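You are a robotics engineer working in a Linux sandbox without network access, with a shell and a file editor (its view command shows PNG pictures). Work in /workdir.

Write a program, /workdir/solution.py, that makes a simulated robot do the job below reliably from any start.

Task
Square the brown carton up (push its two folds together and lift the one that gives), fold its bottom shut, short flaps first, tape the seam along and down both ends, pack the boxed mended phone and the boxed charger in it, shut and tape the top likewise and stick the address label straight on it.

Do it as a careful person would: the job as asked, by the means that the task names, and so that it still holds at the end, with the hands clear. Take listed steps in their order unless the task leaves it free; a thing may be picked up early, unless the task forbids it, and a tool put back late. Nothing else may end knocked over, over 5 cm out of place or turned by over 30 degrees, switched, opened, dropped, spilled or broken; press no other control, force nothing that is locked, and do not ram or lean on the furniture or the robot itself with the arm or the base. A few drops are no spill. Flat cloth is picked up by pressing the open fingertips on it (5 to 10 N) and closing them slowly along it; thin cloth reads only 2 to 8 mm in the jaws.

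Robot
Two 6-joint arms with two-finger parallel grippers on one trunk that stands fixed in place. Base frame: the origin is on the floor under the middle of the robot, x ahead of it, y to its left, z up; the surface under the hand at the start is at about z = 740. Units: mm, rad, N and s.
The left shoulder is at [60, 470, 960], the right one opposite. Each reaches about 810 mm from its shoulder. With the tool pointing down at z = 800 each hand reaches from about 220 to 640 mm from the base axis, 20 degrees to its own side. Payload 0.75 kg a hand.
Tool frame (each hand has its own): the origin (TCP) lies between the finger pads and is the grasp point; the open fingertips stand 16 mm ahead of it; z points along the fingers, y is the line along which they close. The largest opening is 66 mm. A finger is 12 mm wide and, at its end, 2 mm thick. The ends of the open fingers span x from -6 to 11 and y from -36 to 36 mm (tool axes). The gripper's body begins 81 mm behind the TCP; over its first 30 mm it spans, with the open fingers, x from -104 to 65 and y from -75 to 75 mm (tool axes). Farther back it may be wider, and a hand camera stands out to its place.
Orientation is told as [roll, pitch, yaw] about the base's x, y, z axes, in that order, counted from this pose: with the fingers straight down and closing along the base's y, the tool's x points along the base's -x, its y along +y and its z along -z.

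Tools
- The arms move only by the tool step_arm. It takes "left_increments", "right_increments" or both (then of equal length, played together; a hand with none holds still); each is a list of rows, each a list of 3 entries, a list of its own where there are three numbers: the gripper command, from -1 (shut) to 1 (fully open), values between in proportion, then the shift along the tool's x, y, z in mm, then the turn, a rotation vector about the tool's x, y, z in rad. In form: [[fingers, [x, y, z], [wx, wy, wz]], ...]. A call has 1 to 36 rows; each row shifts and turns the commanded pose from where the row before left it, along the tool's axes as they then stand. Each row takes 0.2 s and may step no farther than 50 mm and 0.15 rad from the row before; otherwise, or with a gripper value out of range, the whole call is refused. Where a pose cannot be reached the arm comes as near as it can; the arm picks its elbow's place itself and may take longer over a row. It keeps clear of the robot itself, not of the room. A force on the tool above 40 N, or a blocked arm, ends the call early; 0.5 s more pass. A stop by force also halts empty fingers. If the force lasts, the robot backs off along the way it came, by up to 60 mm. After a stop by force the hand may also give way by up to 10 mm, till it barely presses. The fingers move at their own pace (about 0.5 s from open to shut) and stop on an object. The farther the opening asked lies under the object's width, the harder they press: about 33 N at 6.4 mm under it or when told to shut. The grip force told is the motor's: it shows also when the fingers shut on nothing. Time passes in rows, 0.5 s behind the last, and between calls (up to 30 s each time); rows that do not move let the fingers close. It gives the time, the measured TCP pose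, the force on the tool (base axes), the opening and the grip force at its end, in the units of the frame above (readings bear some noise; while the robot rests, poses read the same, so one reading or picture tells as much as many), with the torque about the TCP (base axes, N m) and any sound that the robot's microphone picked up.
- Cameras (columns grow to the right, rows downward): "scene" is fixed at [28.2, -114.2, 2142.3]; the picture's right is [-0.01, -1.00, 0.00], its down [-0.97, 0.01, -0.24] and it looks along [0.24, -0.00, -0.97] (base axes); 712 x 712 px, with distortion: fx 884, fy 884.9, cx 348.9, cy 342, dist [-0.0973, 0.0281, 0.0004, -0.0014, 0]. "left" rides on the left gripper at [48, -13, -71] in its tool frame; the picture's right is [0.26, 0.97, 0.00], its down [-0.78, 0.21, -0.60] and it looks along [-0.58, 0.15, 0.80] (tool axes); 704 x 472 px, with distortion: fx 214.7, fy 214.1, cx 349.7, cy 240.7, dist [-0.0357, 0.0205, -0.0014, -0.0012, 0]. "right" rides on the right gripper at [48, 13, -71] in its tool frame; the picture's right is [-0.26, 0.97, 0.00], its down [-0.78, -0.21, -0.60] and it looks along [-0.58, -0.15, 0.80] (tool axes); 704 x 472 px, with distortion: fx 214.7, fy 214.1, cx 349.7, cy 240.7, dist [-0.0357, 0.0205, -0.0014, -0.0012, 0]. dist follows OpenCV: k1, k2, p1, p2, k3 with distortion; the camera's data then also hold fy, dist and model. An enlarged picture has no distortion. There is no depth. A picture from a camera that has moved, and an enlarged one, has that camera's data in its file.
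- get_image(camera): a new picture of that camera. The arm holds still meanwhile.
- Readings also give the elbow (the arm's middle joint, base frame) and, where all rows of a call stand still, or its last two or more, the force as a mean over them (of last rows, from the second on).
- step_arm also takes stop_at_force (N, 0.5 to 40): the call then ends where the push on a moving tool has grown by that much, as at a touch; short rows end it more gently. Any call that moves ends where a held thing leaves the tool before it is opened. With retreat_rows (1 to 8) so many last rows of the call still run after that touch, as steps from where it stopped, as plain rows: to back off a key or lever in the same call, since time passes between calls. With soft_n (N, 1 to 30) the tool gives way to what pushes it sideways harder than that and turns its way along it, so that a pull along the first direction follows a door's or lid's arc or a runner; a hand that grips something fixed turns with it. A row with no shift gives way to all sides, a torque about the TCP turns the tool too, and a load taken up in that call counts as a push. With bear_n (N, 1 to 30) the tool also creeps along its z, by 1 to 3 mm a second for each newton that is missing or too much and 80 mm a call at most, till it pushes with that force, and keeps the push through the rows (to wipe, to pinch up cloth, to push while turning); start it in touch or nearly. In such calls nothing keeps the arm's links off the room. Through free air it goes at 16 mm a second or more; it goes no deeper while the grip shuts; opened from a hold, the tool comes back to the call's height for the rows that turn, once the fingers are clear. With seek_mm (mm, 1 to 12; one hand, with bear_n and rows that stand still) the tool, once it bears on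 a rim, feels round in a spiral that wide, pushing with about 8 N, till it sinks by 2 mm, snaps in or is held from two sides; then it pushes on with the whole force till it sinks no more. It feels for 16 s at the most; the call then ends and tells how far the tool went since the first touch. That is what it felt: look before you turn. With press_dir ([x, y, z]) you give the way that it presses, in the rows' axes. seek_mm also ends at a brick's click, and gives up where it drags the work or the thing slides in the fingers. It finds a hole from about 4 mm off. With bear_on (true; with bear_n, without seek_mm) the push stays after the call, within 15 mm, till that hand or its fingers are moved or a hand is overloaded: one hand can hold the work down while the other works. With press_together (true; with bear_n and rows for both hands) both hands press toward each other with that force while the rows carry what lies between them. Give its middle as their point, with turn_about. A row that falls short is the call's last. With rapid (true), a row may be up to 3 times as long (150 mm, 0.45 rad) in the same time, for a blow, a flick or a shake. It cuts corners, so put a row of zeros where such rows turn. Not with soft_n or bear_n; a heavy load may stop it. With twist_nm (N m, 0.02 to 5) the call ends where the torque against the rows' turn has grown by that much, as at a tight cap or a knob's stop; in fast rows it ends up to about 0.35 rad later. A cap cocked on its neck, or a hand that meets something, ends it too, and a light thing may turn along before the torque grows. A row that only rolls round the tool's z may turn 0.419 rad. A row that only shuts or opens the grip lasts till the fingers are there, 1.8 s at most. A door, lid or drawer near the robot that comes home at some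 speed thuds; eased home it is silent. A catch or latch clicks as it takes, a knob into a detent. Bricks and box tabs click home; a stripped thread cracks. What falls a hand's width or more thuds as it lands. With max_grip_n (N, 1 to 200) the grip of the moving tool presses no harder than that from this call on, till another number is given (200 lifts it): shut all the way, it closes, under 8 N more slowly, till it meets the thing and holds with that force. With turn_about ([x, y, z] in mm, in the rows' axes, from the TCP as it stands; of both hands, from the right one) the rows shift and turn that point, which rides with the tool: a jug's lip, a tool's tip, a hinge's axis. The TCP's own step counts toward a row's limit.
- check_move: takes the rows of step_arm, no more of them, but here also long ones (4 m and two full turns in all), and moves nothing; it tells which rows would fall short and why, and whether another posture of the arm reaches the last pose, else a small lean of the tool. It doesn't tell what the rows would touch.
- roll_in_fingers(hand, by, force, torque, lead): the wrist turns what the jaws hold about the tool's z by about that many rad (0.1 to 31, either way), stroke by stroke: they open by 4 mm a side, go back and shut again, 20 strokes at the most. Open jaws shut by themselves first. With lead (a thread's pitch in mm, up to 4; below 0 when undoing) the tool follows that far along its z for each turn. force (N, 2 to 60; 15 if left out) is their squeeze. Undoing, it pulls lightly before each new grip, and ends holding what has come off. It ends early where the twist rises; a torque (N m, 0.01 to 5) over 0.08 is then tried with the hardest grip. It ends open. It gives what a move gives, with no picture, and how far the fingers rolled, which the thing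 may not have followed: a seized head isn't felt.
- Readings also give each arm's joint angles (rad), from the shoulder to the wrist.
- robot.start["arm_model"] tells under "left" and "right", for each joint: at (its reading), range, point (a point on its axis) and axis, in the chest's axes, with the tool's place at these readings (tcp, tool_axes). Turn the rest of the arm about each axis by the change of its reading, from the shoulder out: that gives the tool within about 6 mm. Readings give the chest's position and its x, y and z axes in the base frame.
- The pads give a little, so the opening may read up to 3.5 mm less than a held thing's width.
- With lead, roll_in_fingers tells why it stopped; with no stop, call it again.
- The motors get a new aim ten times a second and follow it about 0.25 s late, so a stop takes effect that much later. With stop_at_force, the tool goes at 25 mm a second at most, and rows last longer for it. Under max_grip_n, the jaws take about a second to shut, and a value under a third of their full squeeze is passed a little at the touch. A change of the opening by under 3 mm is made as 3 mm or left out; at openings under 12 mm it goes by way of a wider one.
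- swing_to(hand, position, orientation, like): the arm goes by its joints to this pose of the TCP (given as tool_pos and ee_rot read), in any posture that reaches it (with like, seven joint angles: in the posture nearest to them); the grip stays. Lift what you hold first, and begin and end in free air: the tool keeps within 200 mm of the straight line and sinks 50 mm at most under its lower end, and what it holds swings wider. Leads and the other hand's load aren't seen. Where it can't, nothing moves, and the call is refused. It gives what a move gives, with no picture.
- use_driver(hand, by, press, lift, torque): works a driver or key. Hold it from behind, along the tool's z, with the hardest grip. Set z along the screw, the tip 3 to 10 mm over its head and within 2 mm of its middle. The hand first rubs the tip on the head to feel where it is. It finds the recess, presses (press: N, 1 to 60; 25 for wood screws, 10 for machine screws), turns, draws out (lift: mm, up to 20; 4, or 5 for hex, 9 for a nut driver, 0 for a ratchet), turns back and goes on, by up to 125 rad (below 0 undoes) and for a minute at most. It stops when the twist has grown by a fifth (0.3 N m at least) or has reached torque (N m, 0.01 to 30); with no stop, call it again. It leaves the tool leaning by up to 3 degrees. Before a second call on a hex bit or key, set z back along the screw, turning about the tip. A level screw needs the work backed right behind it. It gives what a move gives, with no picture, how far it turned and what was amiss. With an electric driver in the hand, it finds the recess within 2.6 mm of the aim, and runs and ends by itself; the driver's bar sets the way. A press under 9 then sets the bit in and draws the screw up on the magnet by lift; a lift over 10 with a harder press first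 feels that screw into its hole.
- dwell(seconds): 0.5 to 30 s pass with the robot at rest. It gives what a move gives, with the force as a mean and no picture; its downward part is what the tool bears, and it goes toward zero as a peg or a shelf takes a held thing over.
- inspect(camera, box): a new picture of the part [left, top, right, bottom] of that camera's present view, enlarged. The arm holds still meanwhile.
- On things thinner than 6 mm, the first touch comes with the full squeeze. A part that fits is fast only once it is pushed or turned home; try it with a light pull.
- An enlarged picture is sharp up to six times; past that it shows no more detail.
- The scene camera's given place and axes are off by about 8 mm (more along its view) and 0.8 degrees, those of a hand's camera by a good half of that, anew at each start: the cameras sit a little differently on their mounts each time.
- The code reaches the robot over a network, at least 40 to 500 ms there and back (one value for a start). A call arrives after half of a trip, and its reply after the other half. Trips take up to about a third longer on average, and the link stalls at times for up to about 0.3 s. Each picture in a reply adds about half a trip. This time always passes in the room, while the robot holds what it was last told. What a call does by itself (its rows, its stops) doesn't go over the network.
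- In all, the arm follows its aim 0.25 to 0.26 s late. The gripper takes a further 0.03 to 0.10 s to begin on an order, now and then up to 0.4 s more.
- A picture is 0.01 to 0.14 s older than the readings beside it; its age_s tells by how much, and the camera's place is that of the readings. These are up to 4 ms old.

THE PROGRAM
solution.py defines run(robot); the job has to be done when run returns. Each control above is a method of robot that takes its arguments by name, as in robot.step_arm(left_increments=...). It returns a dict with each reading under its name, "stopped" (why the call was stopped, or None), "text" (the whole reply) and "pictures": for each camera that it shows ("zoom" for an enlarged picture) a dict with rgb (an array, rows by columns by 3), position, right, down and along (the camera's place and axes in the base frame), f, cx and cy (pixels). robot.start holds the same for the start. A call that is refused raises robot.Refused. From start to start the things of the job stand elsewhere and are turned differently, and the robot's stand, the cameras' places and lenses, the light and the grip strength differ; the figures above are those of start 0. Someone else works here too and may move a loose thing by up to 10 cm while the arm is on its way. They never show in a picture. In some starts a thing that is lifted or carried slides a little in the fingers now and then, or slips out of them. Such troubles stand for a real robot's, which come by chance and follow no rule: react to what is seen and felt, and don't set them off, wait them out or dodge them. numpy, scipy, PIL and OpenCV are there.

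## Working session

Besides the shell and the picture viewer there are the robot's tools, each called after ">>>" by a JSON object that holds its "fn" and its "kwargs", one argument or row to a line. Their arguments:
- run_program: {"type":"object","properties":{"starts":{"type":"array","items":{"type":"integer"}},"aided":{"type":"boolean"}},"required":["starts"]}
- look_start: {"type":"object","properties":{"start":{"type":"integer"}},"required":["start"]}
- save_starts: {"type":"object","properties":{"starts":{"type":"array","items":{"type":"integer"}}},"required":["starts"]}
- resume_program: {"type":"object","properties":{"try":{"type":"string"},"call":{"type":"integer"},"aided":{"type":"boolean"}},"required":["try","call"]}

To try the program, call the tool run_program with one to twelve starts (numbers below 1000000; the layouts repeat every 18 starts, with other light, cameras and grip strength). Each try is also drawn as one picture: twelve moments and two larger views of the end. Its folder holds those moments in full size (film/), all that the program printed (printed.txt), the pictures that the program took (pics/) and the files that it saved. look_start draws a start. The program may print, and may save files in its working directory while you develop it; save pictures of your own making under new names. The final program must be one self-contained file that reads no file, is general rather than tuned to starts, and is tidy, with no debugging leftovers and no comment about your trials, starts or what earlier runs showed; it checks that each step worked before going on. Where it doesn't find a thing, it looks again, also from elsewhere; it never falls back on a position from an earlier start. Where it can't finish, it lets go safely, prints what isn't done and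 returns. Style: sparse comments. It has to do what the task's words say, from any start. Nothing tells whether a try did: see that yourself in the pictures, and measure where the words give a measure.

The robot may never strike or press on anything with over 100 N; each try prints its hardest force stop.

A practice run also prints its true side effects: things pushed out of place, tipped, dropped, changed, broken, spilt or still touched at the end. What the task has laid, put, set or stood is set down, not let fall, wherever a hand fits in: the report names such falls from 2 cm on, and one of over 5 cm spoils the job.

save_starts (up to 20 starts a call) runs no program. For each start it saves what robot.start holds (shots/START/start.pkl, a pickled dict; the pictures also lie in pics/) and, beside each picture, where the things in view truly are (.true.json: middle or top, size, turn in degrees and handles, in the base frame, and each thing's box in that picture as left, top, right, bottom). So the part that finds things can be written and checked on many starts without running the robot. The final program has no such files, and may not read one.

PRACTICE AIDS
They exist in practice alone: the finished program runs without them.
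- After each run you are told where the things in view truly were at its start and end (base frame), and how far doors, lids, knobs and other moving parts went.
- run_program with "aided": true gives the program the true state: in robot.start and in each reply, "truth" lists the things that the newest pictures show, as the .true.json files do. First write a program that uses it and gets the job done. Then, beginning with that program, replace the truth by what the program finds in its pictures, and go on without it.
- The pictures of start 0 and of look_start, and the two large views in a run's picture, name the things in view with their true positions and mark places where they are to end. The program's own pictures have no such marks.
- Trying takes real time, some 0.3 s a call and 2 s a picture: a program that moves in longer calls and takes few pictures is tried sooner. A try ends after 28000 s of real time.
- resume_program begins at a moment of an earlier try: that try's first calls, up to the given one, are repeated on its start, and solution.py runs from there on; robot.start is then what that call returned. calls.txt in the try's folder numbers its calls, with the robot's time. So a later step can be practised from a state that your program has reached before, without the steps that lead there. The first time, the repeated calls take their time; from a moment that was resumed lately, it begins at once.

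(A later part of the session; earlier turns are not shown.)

```bash
cd /workdir && ls && wc -l src/*.py && cat b.sh
```

```text
__pycache__
b.sh
dev
mont.py
pics
runs
shots
solution.py
src
start0
   507 src/a_base.py
   171 src/b_cal.py
   270 src/c_things.py
   188 src/d_plan.py
   167 src/e_fit.py
   323 src/f_sight.py
   552 src/g_job.py
  2178 total
#!/bin/bash
# ./b.sh [-r RUN STEP] [python assignments]   builds the practice program
cd /workdir; R="RESUME=None"
if [ "$1" = -r ]; then
  f=$(find runs/$2* -name "mark_$3.pkl" | head -1)
  R=$(python3 -c "
import base64,pickle,sys,zlib
b=open('$f','rb').read();print('RESUME=%r'%base64.b64encode(zlib.compress(b)));print('$f call',pickle.loads(b)[1],file=sys.stderr)")
  shift 3
fi
(cat src/*.py dev/harness.py; echo "$R"; echo "UNTIL=99;SHOW=()"; for a in "$@"; do echo "$a"; done) > solution.py; python3 -m py_compile solution.py; date
```

```bash
cd /workdir && cat src/a_base.py src/c_things.py
```

```text
"""Erect, tape, pack and label the brown carton. Units: mm, N, degrees (joints: rad)."""
from collections import namedtuple
from contextlib import suppress
from copy import copy
from itertools import product

import cv2
import numpy as np
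from scipy.optimize import least_squares
from scipy.spatial.transform import Rotation


class Failed(Exception):
    """A step did not work."""


class Refused(Failed):
    """The robot did not begin a move."""


# ---------------------------------------------------------------- geometry

X, Y, Z = np.eye(3)
ZERO = np.zeros(3)
TABLE = 740.0
TIP = 16.0

Pose = namedtuple('Pose', 'p R grip push', defaults=(None, ZERO))
Box = namedtuple('Box', 'centre R half')


def vec(*a):
    return np.array(a, float)


def norm(v):
    return np.linalg.norm(v, axis=-1)


def unit(v):
    return v / norm(v)[..., None]


def cos_sin(deg):
    return np.cos(np.radians(deg)), np.sin(np.radians(deg))


def heading(deg):
    return vec(*cos_sin(deg), 0)


def azimuth(v):
    return np.degrees(np.arctan2(v[1], v[0]))


def wrap(a, period=360):
    return (a + period / 2) % period - period / 2


def across(v):
    return vec(-v[1], v[0], 0)


def from_rotvec(w):
    return cv2.Rodrigues(np.array(w, float))[0]


def rotvec(R):
    return Rotation.from_matrix(R).as_rotvec()


def turn(axis, deg):
    return from_rotvec(axis * np.radians(deg))


def lean(towards, deg):
    c, s = cos_sin(deg)
    return towards * s - Z * c


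def hand(along, closing, mount):
    """Tool axes from the fingers' direction, their closing line and the side of the mount."""
    z = unit(along)
    y = unit(closing - z * (closing @ z))
    x = vec(y[1] * z[2] - y[2] * z[1], y[2] * z[0] - y[0] * z[2], y[0] * z[1] - y[1] * z[0])
    sign = 1 if x @ mount < 0 else -1
    return np.array([x * sign, y * sign, z]).T


def tip(point, R, grip=None, push=ZERO):
    return Pose(point - R[:, 2] * TIP, R, grip, push)


def moved(pose, shift):
    return Pose(pose.p + shift, pose.R, pose.grip)


def flat_box(x, y, az, length, width, top):
    return Box(vec(x, y, (TABLE + top) / 2), turn(Z, az), vec(length, width, top - TABLE) / 2)


def gaps_to(boxes, balls):
    """Least distance of balls (..., n, 4) to each box."""
    out = []
    for box in boxes:
        d = np.abs((balls[..., :3] - box.centre) @ box.R) - box.half
        out.append((norm(np.maximum(d, 0)) + np.minimum(d.max(-1), 0) - balls[..., 3]).min(-1))
    return np.stack(out, -1)


# -------------------------------------------------------------- kinematics

SIDES = ('left', 'right')
SHOULDER = {'left': vec(60, 470, 960), 'right': vec(60, -470, 960)}
JOINTS = [0, 1, 3, 4, 5, 6]
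JOINT_SIGN = {'left': vec(-1, 1, 1, -1, 1, -1), 'right': np.ones(6)}
LOW = vec(-3.054, -1.815, 0.36, -3.054, -1.832, -3.054)
HIGH = vec(3.054, 1.221, 3.106, 3.054, 2.199, 3.054)
UPPER_ARM, FOREARM, HAND = vec(59.55, 0, 300), 300.0, 199.8
DOWN = np.diag([-1.0, 1, -1])


def spin(axis, angle):
    i, j = (axis + 1) % 3, (axis + 2) % 3
    R = np.zeros(np.shape(angle) + (3, 3))
    R[..., axis, axis] = 1
    R[..., i, i] = R[..., j, j] = np.cos(angle)
    R[..., j, i] = np.sin(angle)
    R[..., i, j] = -R[..., j, i]
    return R


def chain(side, q):
    """Tool place and axes, elbow, wrist and joint axes."""
    frames = [spin(2, q[..., 0])]
    for k, axis in enumerate((1, 1, 2, 1, 2), 1):
        frames.append(frames[-1] @ spin(axis, q[..., k]))
    elbow = SHOULDER[side] + frames[1] @ UPPER_ARM
    wrist = elbow + frames[2][..., 2] * FOREARM
    axes = [R[..., k] for R, k in zip(frames, (2, 1, 1, 2, 1, 2))]
    return wrist + axes[5] * HAND, frames[5], elbow, wrist, axes


def forward(side, q):
    return chain(side, q)[:2]


def inverse(side, p, R):
    """Joint angles for both wrist postures; out of reach, the elbow is stretched."""
    w = p - R[..., 2] * HAND - SHOULDER[side]
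    upper, offset = norm(UPPER_ARM), np.arctan2(UPPER_ARM[0], UPPER_ARM[2])
    bend = np.arccos(np.clip((norm(w) ** 2 - upper ** 2 - FOREARM ** 2) / (2 * upper * FOREARM), -1, 1))
    q0 = np.arctan2(w[..., 1], w[..., 0])
    q1 = (np.arctan2(norm(w[..., :2]), w[..., 2]) - offset
          - np.arctan2(FOREARM * np.sin(bend), upper + FOREARM * np.cos(bend)))
    M = np.swapaxes(spin(2, q0) @ spin(1, q1 + bend + offset), -1, -2) @ R
    q = np.stack([q0, q1, bend + offset, np.arctan2(M[..., 1, 2], M[..., 0, 2]),
                  np.arccos(np.clip(M[..., 2, 2], -1, 1)), np.arctan2(M[..., 2, 1], -M[..., 2, 0])], -1)
    return np.array([q, wrap(q * vec(1, 1, 1, 1, -1, 1) + vec(0, 0, 0, 1, 0, 1) * np.pi, 2 * np.pi)])


def nearest(postures, near):
    postures = near + wrap(postures - near, 2 * np.pi)
    return postures[np.abs(postures - near).sum(1).argmin()]


def joint_margin(q):
    return np.minimum(np.minimum(q - LOW, HIGH - q).min(-1), np.abs(q[..., 4]) + 0.1)


def joint_torques(side, q, weight=0.0, push=ZERO, point=ZERO):
    """Torques from the links' own weight, and from a load and a push at a point of the tool."""
    p, R, elbow, wrist, axes = chain(side, q)
    axes = np.array(axes)
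    pivots = np.array([SHOULDER[side]] * 2 + [elbow] + [wrist] * 3)

    def torque(place, force):
        return (np.cross(place - pivots, force) * axes).sum(1) / 1000

    links = ((7.85, (SHOULDER[side] + elbow) / 2, 2), (8.83, (elbow + wrist) / 2, 3), (8.83, wrist + R[:, 2] * 90, 6))
    own = sum(torque(place, -Z * n) * (np.arange(6) < carriers) for n, place, carriers in links)
    return own, torque(p + R @ point * 0.38, -Z * weight) + torque(p + R @ point, -push)


def sag(side, q, *load):
    """Where the soft joints come to rest off their aim, after falling and after rising."""
    own, extra = joint_torques(side, q, *load)
    return (vec(36, 154, 50, 60, 70, 50) + own * vec(0, 35, 28, 120, 65, 0) + extra * vec(40, 75, 50, 90, 100, 100)) / 1e4, \
        (-vec(34, 85, 133, 40, 50, 50) + own * vec(0, 15, 30, 110, 60, 0) + extra * vec(40, 20, 30, 120, 100, 100)) / 1e4


def hand_balls(gap):
    fingers = [(0, s * (gap / 2 + y), z, r) for s in (-1, 1)
               for y, z, r in ((1, 10, 7), (5, -5, 12), (9, -25, 19), (13, -50, 27))]
    rail = [(0, y, -88, 24) for y in (-58, -30, 0, 30, 58)]
    rest = [(42, 0, -84, 30), (-87, 0, -116, 38), (-45, 0, -120, 32)] + [(0, 0, z, 42) for z in (-125, -160, -200)]
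    return np.array(fingers + rail + rest, float)


class Arm:
    """One arm: its calibration, its readings and what it was last told."""

    def __init__(self, side):
        self.side = side
        self.offsets, self.shift = np.zeros(6), ZERO
        self.rising = np.full(6, 0.5)
        self.empty()

    def empty(self):
        self.weight, self.point, self.load = 0.0, Z * TIP, None

    def read(self, reply):
        def value(name):
            return np.array(reply[f'{self.side}_{name}'], float)

        self.told = value('tool_pos'), Rotation.from_euler('xyz', value('ee_rot')).as_matrix() @ DOWN
        self.q = nearest(inverse(self.side, *self.told), value('joint angles')[JOINTS] * JOINT_SIGN[self.side])
        self.p, self.R = self.forward(self.q)
        self.force, self.torque, self.gap = value('contact_force'), value('ft_torque'), float(value('finger_gap'))

    def forward(self, q):
        p, R = forward(self.side, q + self.offsets)
        return p + self.shift, R

    def inverse(self, pose, near):
        return nearest(inverse(self.side, pose.p - self.shift, pose.R) - self.offsets, near)

    def reach(self, pose, near):
        """Joint angles within their stops; where that needs it, the hand leans about its working point."""
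        def miss(q):
            p, R = self.forward(q)
            return np.r_[p - pose.p + (R - pose.R) @ self.point, 40 * rotvec(pose.R.T @ R)]

        q = self.inverse(pose, near)
        if (q < LOW).any() or (q > HIGH).any():
            q = least_squares(miss, np.clip(q, LOW + 0.1, HIGH - 0.1), bounds=(LOW, HIGH)).x
        if norm(miss(q)) > 9 or np.abs(q - near).max() > 0.5:
            raise Failed(f'the {self.side} arm cannot reach {pose.p.round()}')
        return q

    def along(self, way):
        """Joint angles along a way, for both wrist postures."""
        q = inverse(self.side, np.array([w.p for w in way]) - self.shift, np.array([w.R for w in way]))
        return np.unwrap(q - self.offsets, axis=1)

    def balls(self, q, grip=None, load=None):
        p, R, elbow, wrist, _ = chain(self.side, q + self.offsets)
        own = hand_balls(33 * ((self.aim.grip if grip is None else grip) + 1))
        if load is not None:
            own = np.vstack([hand_balls(45), load])
        t = np.linspace(0, 0.86, 7)[:, None]
        elbow, wrist = elbow[..., None, :], wrist[..., None, :]
        centres = np.concatenate([own[:, :3] @ np.swapaxes(R, -1, -2) + p[..., None, :], elbow + (wrist - elbow) * t,
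                                  elbow + (SHOULDER[self.side] - elbow) * t[1:5]], -2) + self.shift
        radii = np.r_[own[:, 3], [38] * 7, [45] * 4]
        return np.concatenate([centres, np.broadcast_to(radii[:, None], centres.shape[:-1] + (1,))], -1)

    def strain(self, q):
        """The torque on the shoulder, which gives way at about 12.5 N m."""
        p, R, elbow, wrist, axes = chain(self.side, q)
        places = zip((3.92, 8.34, 4.41, 8.83, self.weight), (SHOULDER[self.side], elbow, wrist, wrist + R[..., 2] * 90, p))
        return (np.cross(sum(n * (place - SHOULDER[self.side]) for n, place in places), -Z) * axes[1]).sum(-1) / 1000

    def lag(self):
        """How far the working point is from where it was sent."""
        return self.p + self.R @ self.point - self.aim.p - self.aim.R @ self.point


# ------------------------------------------------------------------ motion

PARK = {'left': vec(0.55, -0.8, 2.0, 0, 1.5, 0), 'right': vec(-0.55, -0.8, 2.0, 0, 1.5, 0)}
LEVER = vec(550, 500, 400, 150, 220, 110)
PLATFORM = Box(vec(-200, 0, 783), np.eye(3), vec(377, 700, 50))
TABLE_TOP = Box(vec(500, 0, TABLE - 100), np.eye(3), vec(900, 1500, 100))


class Rig:
    """Moves the arms, making up for the give in their joints and keeping them off known things."""

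    def __init__(self, robot):
        self.robot = robot
        self.arm = {side: Arm(side) for side in SIDES}
        self.boxes, self.hull = {'platform': PLATFORM}, TABLE_TOP
        self.heard = ''
        self.read(robot.start)
        for arm in self.arm.values():
            arm.command, arm.aim, arm.q_aim = arm.told, Pose(arm.p, arm.R, 1.0), arm.q

    def read(self, reply):
        if 'left_tool_pos' in reply:
            for arm in self.arm.values():
                arm.read(reply)
        self.heard += f" {reply.get('heard') or ''}"
        return reply

    def call(self, name, **arguments):
        try:
            return self.read(getattr(self.robot, name)(**arguments))
        except self.robot.Refused as refusal:
            raise Refused(f'{name} was refused: {refusal}')

    def hears(self, sound):
        """Whether the sound was heard since the last time of asking."""
        heard, self.heard = self.heard, ''
        return sound in heard

    def dwell(self, seconds):
        self.call('dwell', seconds=seconds)

    def fingers(self, side, grip, force=200):
        arm = self.arm[side]
        arm.aim = arm.aim._replace(grip=grip)
        self.call('step_arm', max_grip_n=force, **{side + '_increments': [[grip, [0, 0, 0], [0, 0, 0]]]})
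        return arm.gap

    def swing(self, side, q):
        arm = self.arm[side]
        p, R = forward(side, q)
        like = np.zeros(7)
        like[JOINTS] = q * JOINT_SIGN[side]
        reply = self.call('swing_to', hand=side, position=p.tolist(), like=like.tolist(),
                          orientation=Rotation.from_matrix(R @ DOWN).as_euler('xyz').tolist())
        arm.rising = np.clip(0.5 + (q - arm.q_aim) / 0.002, 0, 1)
        arm.command, arm.aim, arm.q_aim = (p, R), Pose(*arm.forward(q), arm.aim.grip), q
        self.check(reply, [side])

    def check(self, reply, sides):
        if reply['stopped']:
            for side in sides:
                arm = self.arm[side]
                arm.command, arm.aim, arm.q_aim = None, Pose(arm.p, arm.R, arm.aim.grip), arm.q
            raise Failed(reply['stopped'])

    def rows(self, side, path):
        """For each pose of a path: the row to send, and the arm's state after it."""
        arm = self.arm[side]
        q, rising, (p, R) = arm.q_aim, arm.rising, arm.command
        out = []
        for pose in path:
            before, q = q, arm.reach(pose, q)
            rising = np.clip(rising + (q - before) / 0.002, 0, 1)
            after_fall, after_rise = sag(side, q, arm.weight, pose.push, arm.point)
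            p_next, R_next = forward(side, q - after_fall - (after_rise - after_fall) * rising)
            shift, twist = R.T @ (p_next - p), rotvec(R.T @ R_next)
            shift, twist = shift * 49.9 / max(49.9, norm(shift)), twist * 0.1499 / max(0.1499, norm(twist))
            p, R = p + R @ shift, R @ from_rotvec(twist)
            out.append(([float(pose.grip), shift.tolist(), twist.tolist()], ((p, R), pose, q, rising)))
        return out

    def play(self, paths, **options):
        for side in paths:
            if self.arm[side].command is None:
                self.swing(side, self.arm[side].q)
        rows = {side: self.rows(side, path) for side, path in paths.items()}
        size = 4 if any(self.arm[side].weight > 3 for side in paths) else 36
        for i in range(0, min(map(len, rows.values())), size):
            parts = {side: rows[side][i:i + size] for side in rows}
            reply = self.call('step_arm', **{side + '_increments': [row for row, _ in part]
                                             for side, part in parts.items()}, **options)
            self.check(reply, paths)
            for side, part in parts.items():
                arm = self.arm[side]
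                arm.command, arm.aim, arm.q_aim, arm.rising = part[-1][1]

    def follow(self, ways, step=30, twist=0.11, **options):
        """Straight moves through each hand's poses; the hands keep in time with each other."""
        paths = {side: [self.arm[side].aim] for side in ways}
        joints = {side: self.arm[side].q_aim for side in ways}
        for goals in zip(*ways.values()):
            legs = {side: (paths[side][-1], goal) for side, goal in zip(ways, goals)}
            count = max(max(norm(b.p - a.p) / step, norm(rotvec(a.R.T @ b.R)) / twist, norm(b.push - a.push) / 4, 1)
                        for a, b in legs.values())
            for _ in range(4):
                parts = {side: between(a, b, int(np.ceil(count))) for side, (a, b) in legs.items()}
                angles = {side: [joints[side]] for side in ways}
                for side, part in parts.items():
                    for pose in part:
                        angles[side].append(self.arm[side].inverse(pose, angles[side][-1]))
                jump = max(np.abs(np.diff(q, axis=0)).max() for q in angles.values())
                if jump < 0.2:
< truncated lines 381-459 >
...            break
        return found and shortened(min(found, key=lambda w: norm(np.diff(w, axis=0) * LEVER).sum()))

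    def travel(self, side, goal):
        arm = self.arm[side]
        if arm.command is not None and np.abs(goal - arm.q_aim).max() < 1e-3:
            return
        way = self.route(side, goal, 30) or self.route(side, goal, 15) or self.route(side, goal, 4)
        if not way:
            raise Failed(f'no free way for the {side} arm')
        for q in way:
            flip = wrist_flip(arm.q_aim, q)
            if flip:
                self.glide({side: flip[0]})
                self.swing(side, flip[1])
            self.glide({side: q})
        with suppress(Refused):  # brings the robot's own aim back in line with ours
            self.swing(side, goal)

    def enter(self, side, way):
        """Goes to a way's first pose, in a posture from which all of the way is in reach."""
        arm = self.arm[side]
        q = max(arm.along(way), key=lambda q: min(joint_margin(q).min(), 0.25) - 0.01 * np.abs(q[0] - arm.q_aim).sum())
        q = list(map(arm.reach, way, q))
        if way[0].grip is not None and way[0].grip != arm.aim.grip and arm.load is None:
            self.fingers(side, way[0].grip)
        self.travel(side, q[0])

    def enter_both(self, pairs):
        for side, way in zip(SIDES, zip(*pairs)):
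            self.enter(side, way)

    def park(self, *sides):
        for side in sides or SIDES:
            self.travel(side, PARK[side])


def wrist_flip(a, b):
    """Rows cannot take the wrist through its stretched pose: the ends of a swing through it, if the way needs one."""
    if a[4] * b[4] >= 0:
        return []
    q = a + (b - a) * a[4] / (a[4] - b[4])
    return [q + vec(0, 0, 0, 0, 0.25, 0) * np.sign(end[4]) for end in (a, b)]


def between(a, b, count):
    twist = rotvec(a.R.T @ b.R)
    return [Pose(a.p + (b.p - a.p) * t, a.R @ from_rotvec(twist * t), a.grip if b.grip is None else b.grip,
                 a.push + (b.push - a.push) * t) for t in np.arange(1, count + 1) / count]


# ------------------------------------------------------------------ things

CARD, FLAP, FLAT_TOP = 3.6, 75.5, 12.6
HALF_LONG, HALF_WIDE, HALF_HIGH = 110.0, 75.0, 50.5
RIM_UPRIGHT = TABLE + 2 * HALF_HIGH + 1.5
RIM_ON_FLAPS = TABLE + 2 * HALF_HIGH + FLAP
FLOOR = TABLE + 8
ITEMS = {'charger': vec(85, 50, 30), 'phone': vec(140, 45, 50)}
LABEL, LABEL_HEIGHT = vec(115, 76.5), 75.0

# The gun's axes: from the handle's end towards the head, towards the roll, and off the side plate.
ROLLER, ROLL, GRASP, GUN_MIDDLE = vec(295, -33.5, 0), vec(190, 26, 0), vec(112, 0, 0), vec(153.5, 17, 0)
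GUN_WEIGHT = 4.3

Frame = namedtuple('Frame', 'p R')
SQUARE_HOLD = Frame(-DOWN @ GRASP, DOWN)


class Placed:
    """A carton's place on the table: u runs along its long walls, v across them."""

    @property
    def u(self):
        return heading(self.az)

    @property
    def v(self):
        return heading(self.az + 90)

    def at(self, along, aside=0, up=0):
        return vec(self.x, self.y, self.level + up) + self.u * along + self.v * aside

    def towards(self, goal, t):
        x, y, az = (1 - t) * vec(*self[:3]) + t * vec(*goal[:3])
        return self._replace(x=x, y=y, az=az)

    def off(self, other):
        return max(np.hypot(self.x - other.x, self.y - other.y), 2 * abs(wrap(self.az - other.az, 180)))


class Lying(Placed, namedtuple('Lying', 'x y az angle')):
    """On the long wall whose middle is at x, y; the walls' angle is 2 when flat and 90 when square."""
    level = TABLE

    def facing(self, _):
        return self

    def fold(self, angle):
        c, s = cos_sin(angle)
        return self.at(HALF_LONG + 2 * HALF_WIDE * c, 0, 2 * HALF_WIDE * s)

    def hull(self):
        c, s = np.multiply(cos_sin(self.angle), HALF_WIDE)
        return Box(self.at(c, 0, s + 2), turn(Z, self.az), vec(HALF_LONG + abs(c) + CARD * s / HALF_WIDE, HALF_HIGH + FLAP, s + CARD))


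class Standing(Placed, namedtuple('Standing', 'x y az level shorts longs skew', defaults=((0, 0), (0, 0), 0))):
    """On end, with the rim at level; the upper flaps' angles (-u, +u and -v, +v) are 0 upright and 90 shut."""

    def facing(self, az):
        """The same carton, with u taken the way that lies nearer to az."""
        order = 1 if abs(wrap(self.az - az)) <= 90 else -1
        return self._replace(az=az + wrap(self.az - az, 180), shorts=self.shorts[::order], longs=self.longs[::order])

    def hull(self):
        top = self.level + max(CARD, FLAP * cos_sin(min(self.shorts + self.longs, key=abs))[0] + 2)
        splay = max(0, -FLAP * cos_sin(min(self.longs))[1])
        return flat_box(self.x, self.y, self.az, 2 * (HALF_LONG + CARD), 2 * (HALF_WIDE + CARD + splay), top)


def gun_boxes(gun):
    return {'gun': Box(gun.p + gun.R @ vec(153.5, -15, 0), gun.R, vec(153.5, 31, 29)),
            'roll': Box(gun.p + gun.R @ ROLL, gun.R, vec(48, 53, 29))}


def gun_balls(held=SQUARE_HOLD):
    roll = [(*ROLL + heading(a) * 36 + Z * z, 21) for a in range(0, 360, 45) for z in (-13, 13)]
    head = [(s, t, z, 18) for s, t in ((262, -8), (293, -30)) for z in (-14, 14)]
    balls = np.array([(s, 0, 0, 16) for s in (10, 35, 60, 85)] + roll + head, float)
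    return np.c_[held.p + balls[:, :3] @ held.R.T, balls[:, 3]]


def box_balls(held, half):
    radius = half[1:].max()
    return np.array([(*held.p + held.R[:, 0] * s, radius * 1.2) for s in np.linspace(-1, 1, 5) * (half[0] - radius / 2)])


def feeder_box(label):
    return flat_box(*(label.p + label.R[:, 0] * 26)[:2], azimuth(label.R[:, 0]), 118, 120, TABLE + LABEL_HEIGHT)


def outline(box, spacing=30):
    """Points along a box's edges, as balls without a radius."""
    points = []
    for k in range(3):
        t = np.linspace(-1, 1, int(2 * box.half[k] / spacing) + 2)
        points += [np.roll(np.c_[t, np.full((len(t), 2), corner)], k, 1) for corner in product((-1, 1), repeat=2)]
    points = box.centre + np.vstack(points) * box.half @ box.R.T
    return np.c_[points, np.zeros(len(points))]


# -------------------------------------------------------------- hand poses

def held_pose(origin, axes, held, grip=None, push=ZERO):
    """The hand's pose that gives a held thing this place and these axes."""
    R = axes @ held.R.T
    return Pose(origin - R @ held.p, R, grip, push)


def drag_poses(flat, grasp, height=0, force=0):
    """Both hands' fingertips on the flat carton; grasp tells how the left hand leans and is turned."""
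    az, tilt, mount = grasp
    return (tip(flat.at(-80, 0, 9 + height), hand(lean(heading(az), tilt), heading(az), X * mount), -1.0, -Z * force),
            tip(flat.at(170, 0, FLAT_TOP + height), hand(lean(Y, 12), Y, X), -1.0, -Z * force))


def fold_poses(flat, angle, squeeze, left_lean, right_lean, mount):
    """The left fingertip on the table behind one fold, a right finger's pad against the other."""
    u = flat.u
    R = hand(lean(-u, right_lean), u, flat.v)
    pad = flat.fold(angle) + Z * np.interp(angle, (22, 60), (5, -1)) - u * (0.6 * squeeze - 2)
    return (tip(flat.at(0.4 * squeeze - HALF_LONG - 2), hand(lean(u, left_lean), u, flat.v * mount), -1.0),
            tip(pad + R[:, 1] * 33, R, 1.0))


# Walls' angle, how much closer than the folds the hands are sent, and the hands' leans.
RAISING = [(7, 28, 28, 12), (14, 28, 28, 14), (22, 24, 28, 16), (30, 20, 28, 16), (40, 14, 28, 16),
           (50, 10, 30, 16), (60, 7, 33, 15), (70, 6, 38, 14), (80, 5, 42, 13), (88, 5, 45, 12)]


def top_pose(flat, angle, press, tilt=-20, grip=-0.6):
    """The right fingertips on the upper long wall."""
    R, gap = hand(lean(flat.u, tilt), flat.u, flat.v), 33 * (grip + 1)
    height = 2 * CARD - press + max(0, gap * R[2, 1])
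    return tip(flat.fold(angle) - flat.u * 67 + Z * height - R[:, 1] * gap / 2, R, grip)


def clamp_poses(middle, axis, half, gap, back, closing, tilt):
    """Both hands' fingertips against two opposite walls; the left hand pushes along the axis."""
    c, s = cos_sin(tilt)
    return tuple(tip(middle - d * (half + CARD + gap + 6 * abs(s)), hand(d * c - back[0] * s, closing, back[1]), 0.3)
                 for d in (axis, -axis))


def carrying(pose, keys, hover, leave):
    """A way for both hands, with the carton's hull: hover, close in, clamp, carry, let go and leave."""
    (angle, height, t), (last_angle, last_height, last_t) = keys[0], keys[-1]
    return zip(*[pose(angle, height + rise, t, gap) for rise, gap in (hover, (0, hover[1]), (0, 10))],
               *[pose(*key, -6) for key in keys],
               *[pose(last_angle, last_height + rise, last_t, gap) for rise, gap in ((0, 10), leave)])


def carried(start, goal, t, height):
    x, y = (1 - t) * start[:2] + t * vec(goal.x, goal.y)
    return vec(x, y, TABLE + height)


def standing_way(tube, goal):
    """The tube, clamped by its end walls and tipped so that its bottom comes up."""
    def pose(angle, height, t, gap):
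        R = turn(Z, tube.az + t * (goal.az - tube.az)) @ turn(X, -angle)
        middle = carried(tube.at(HALF_WIDE * cos_sin(tube.angle)[0]), goal, t, height)
        back = R @ unit(Z - Y)
        return (clamp_poses(middle + R @ vec(0, -15, 25), R[:, 0], HALF_LONG, gap, (back, back), R @ (Y + Z), 10),
                Box(middle, R, vec(HALF_LONG + CARD, HALF_HIGH + FLAP, HALF_WIDE + CARD)))
    return carrying(pose, [(0, 78.6, 0), (0, 100, 0), (15, 135, 0.1), (30, 155, 0.3), (45, 165, 0.5), (60, 165, 0.7),
                           (75, 160, 0.9), (90, 140, 1), (90, 126, 1)], (40, 30), (30, 40))


def flipping_way(carton, goal):
    """The carton, clamped by its long walls and rolled over."""
    def pose(angle, height, t, gap):
        R = turn(Z, carton.az + t * (goal.az - carton.az)) @ turn(Y, -angle)
        middle, up = carried(carton.at(0), goal, t, height), R[:, 2]
        return (clamp_poses(middle - up * 5, -R[:, 1], HALF_WIDE, gap, (up, -up), R[:, 0], 12 - 24 * angle / 180),
                Box(middle - up * 36, R, vec(HALF_LONG + CARD, HALF_WIDE + CARD, 90)))
    return carrying(pose, [(0, 126, 0), (0, 150, 0), (0, 195, 0), (15, 200, 0.1), (30, 200, 0.2), (45, 200, 0.3), (90, 190, 0.6),
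                           (135, 165, 0.9), (160, 125, 1), (180, 69, 1), (180, 54, 1)], (40, 20), (40, 25))


def shifting_way(carton, goal):
    """The carton, clamped high on two walls and set down elsewhere."""
    def pose(_, height, t, gap):
        now = carton.towards(goal, t)
        axis, half = (now.u, HALF_LONG) if goal.az < -45 else (-now.v, HALF_WIDE)
        return clamp_poses(now.at(0, 0, height - 20), axis, half, gap, (Z, Z), across(axis), 12), now.hull()
    return carrying(pose, [(0, 0, 0), (0, 12, 0), (0, 12, 1), (0, 0, 1)], (40, 25), (40, 25))


def short_poses(carton, angle, radius=40, off=0):
    c, s = cos_sin(angle)
    tilt = np.interp(angle, [0, 90, 120, 150, 170], [32, 18, 12, 2, 0])
    return tuple(tip(carton.at(0, 20, -CARD) + out * HALF_LONG + (Z * c - out * s) * radius + (out * c + Z * s) * (4 + off),
                     hand(lean(-out, tilt) + carton.v * 0.18, carton.u, carton.v), -1.0) for out in (-carton.u, carton.u))


def long_poses(carton, angle, radius=46, off=0):
    c, s = cos_sin(angle)
    return tuple(tip(carton.at(0) + out * HALF_WIDE + (Z * c - out * s) * radius + (out * c + Z * s) * (5 + off),
                     hand(lean(-out, 42), carton.v, carton.u), -1.0) for out in (carton.v, -carton.v))


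def splay_poses(carton, aside, up, tilt):
    return tuple(tip(carton.at(0, 0, up) + out * aside, hand(lean(-out, tilt), carton.u, out), 0.3)
                 for out in (carton.v, -carton.v))


SPLAYING = [(60, 120, 25), (44, 90, 25), (44, 52, 25), (62, 52, 22), (89, 53, 12), (107, 45, 8), (118, 35, 8),
            (107, 45, 8), (89, 53, 12), (70, 95, 25)]


def swivel_pose(carton, goal, flap, mount, t, height=0, grip=-1.0, along=0):
    """A long flap (0: -v, 1: +v) pinched to drag the carton round to the goal: hand pose and its hull."""
    now = carton.towards(goal, t)
    out = now.v * (2 * flap - 1)
    c, s = cos_sin(carton.longs[flap])
    up = Z * c - out * s
    point = now.at(along) + out * (HALF_WIDE + CARD / 2) + up * (50 + height)
    return tip(point, hand(-up, out, across(out) * mount), grip), now.hull()


def item_grasp(item, way_round, tilt, roll):
    """From above across the item's width: the hand's pose, and the item's place in that hand."""
    axes = turn(Z, azimuth(item.R[:, 0]) + way_round) @ turn(X, roll)
    pose = tip(item.centre + axes @ vec(10, 0, item.half[2] - 16), axes @ hand(lean(X, tilt), Y, X), 1.0)
    return pose, Frame(pose.R.T @ (item.centre - pose.p), pose.R.T @ axes)


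def hold_pose(carton, height=0, force=0, aside=False):
    """Two left fingertips on the long flaps: astride the seam, or beside it to let the roller by."""
    d = heading(carton.az + (-85 if aside else -42))
    point = carton.at(-20, 54, 7 + height) if aside else carton.at(-45, 0, 7 + height)
    return tip(point, hand(lean(d, 45), across(d), Z), 1.0, -(Z + carton.u * 0.15 * aside) * force)


def lift_way(gun, held=SQUARE_HOLD):
    """Rolls the gun up on its head, since it would swing in the fingers if it were lifted flat."""
    way = []
    for roll, pitch, yaw, *shift in [(0, 0, 0), (0, 6, 0), (15, 14, 0), (30, 20, -4), (45, 24, -8), (55, 26, -12), (62, 28, -16),
                                     (65, 30, -20, -20, 10, 35), (80, 50, -25, -70, 60, 100), (90, 75, -25, -110, 130, 170)]:
        axes = gun.R @ turn(Z, yaw) @ turn(Y, pitch) @ turn(X, roll)
        low = 29 * abs(axes[2, 2]) + 12 * norm(axes[2, :2])
        roller = vec(*(gun.p + gun.R @ ROLLER)[:2], TABLE + low) + vec(*shift or ZERO)
        way.append(held_pose(roller - axes @ ROLLER, axes, held))
    return way


def roller_pose(carton, held, along, up, tilt, wring=0, push=ZERO, yaw=0):
    """The roller on the seam's line, with the gun hanging in the seam's plane; the hand is wrung on beyond that."""
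    s = lean(carton.u, tilt)
    axes = turn(Z, yaw) @ np.c_[s, np.cross(-carton.v, s), -carton.v]
    pose = held_pose(carton.at(along, 0, up) - axes @ ROLLER, axes, held, -1.0, push)
    return pose._replace(R=turn(axes[:, 2], wring) @ pose.R)


TAPING = [(138, -25, 0), (138, -52, 0), (124, -52, 0, -20), (124, 24, 0), (30, 16, 3), (-50, 16, 16), (-108, 17, 22), (-122, 17, 45),
          (-133, 3, 62), (-134, -16, 63), (-124, -48, 56, 15), (-125, -49, 38, 15), (-142, -40, 40), (-150, 40, 40), (-100, 80, 20)]


def label_pose(centre, long_axis, skew, depth, height, pitch, grip=None):
    """The fingers one above the other at the label's free end, and turned by skew against it."""
    d = turn(Z, skew) @ long_axis
    c, s = cos_sin(pitch)
    return tip(centre - long_axis * (LABEL[0] / 2 - 15) + d * (depth - 15) + Z * height, hand(d * c - Z * s, Z, across(d)), grip)


def dab_pose(carton, along, aside, height, force=0):
    return tip(carton.at(along, aside, 8 + height), hand(lean(carton.v, 25), carton.u, Z), -0.2, -Z * force)
```

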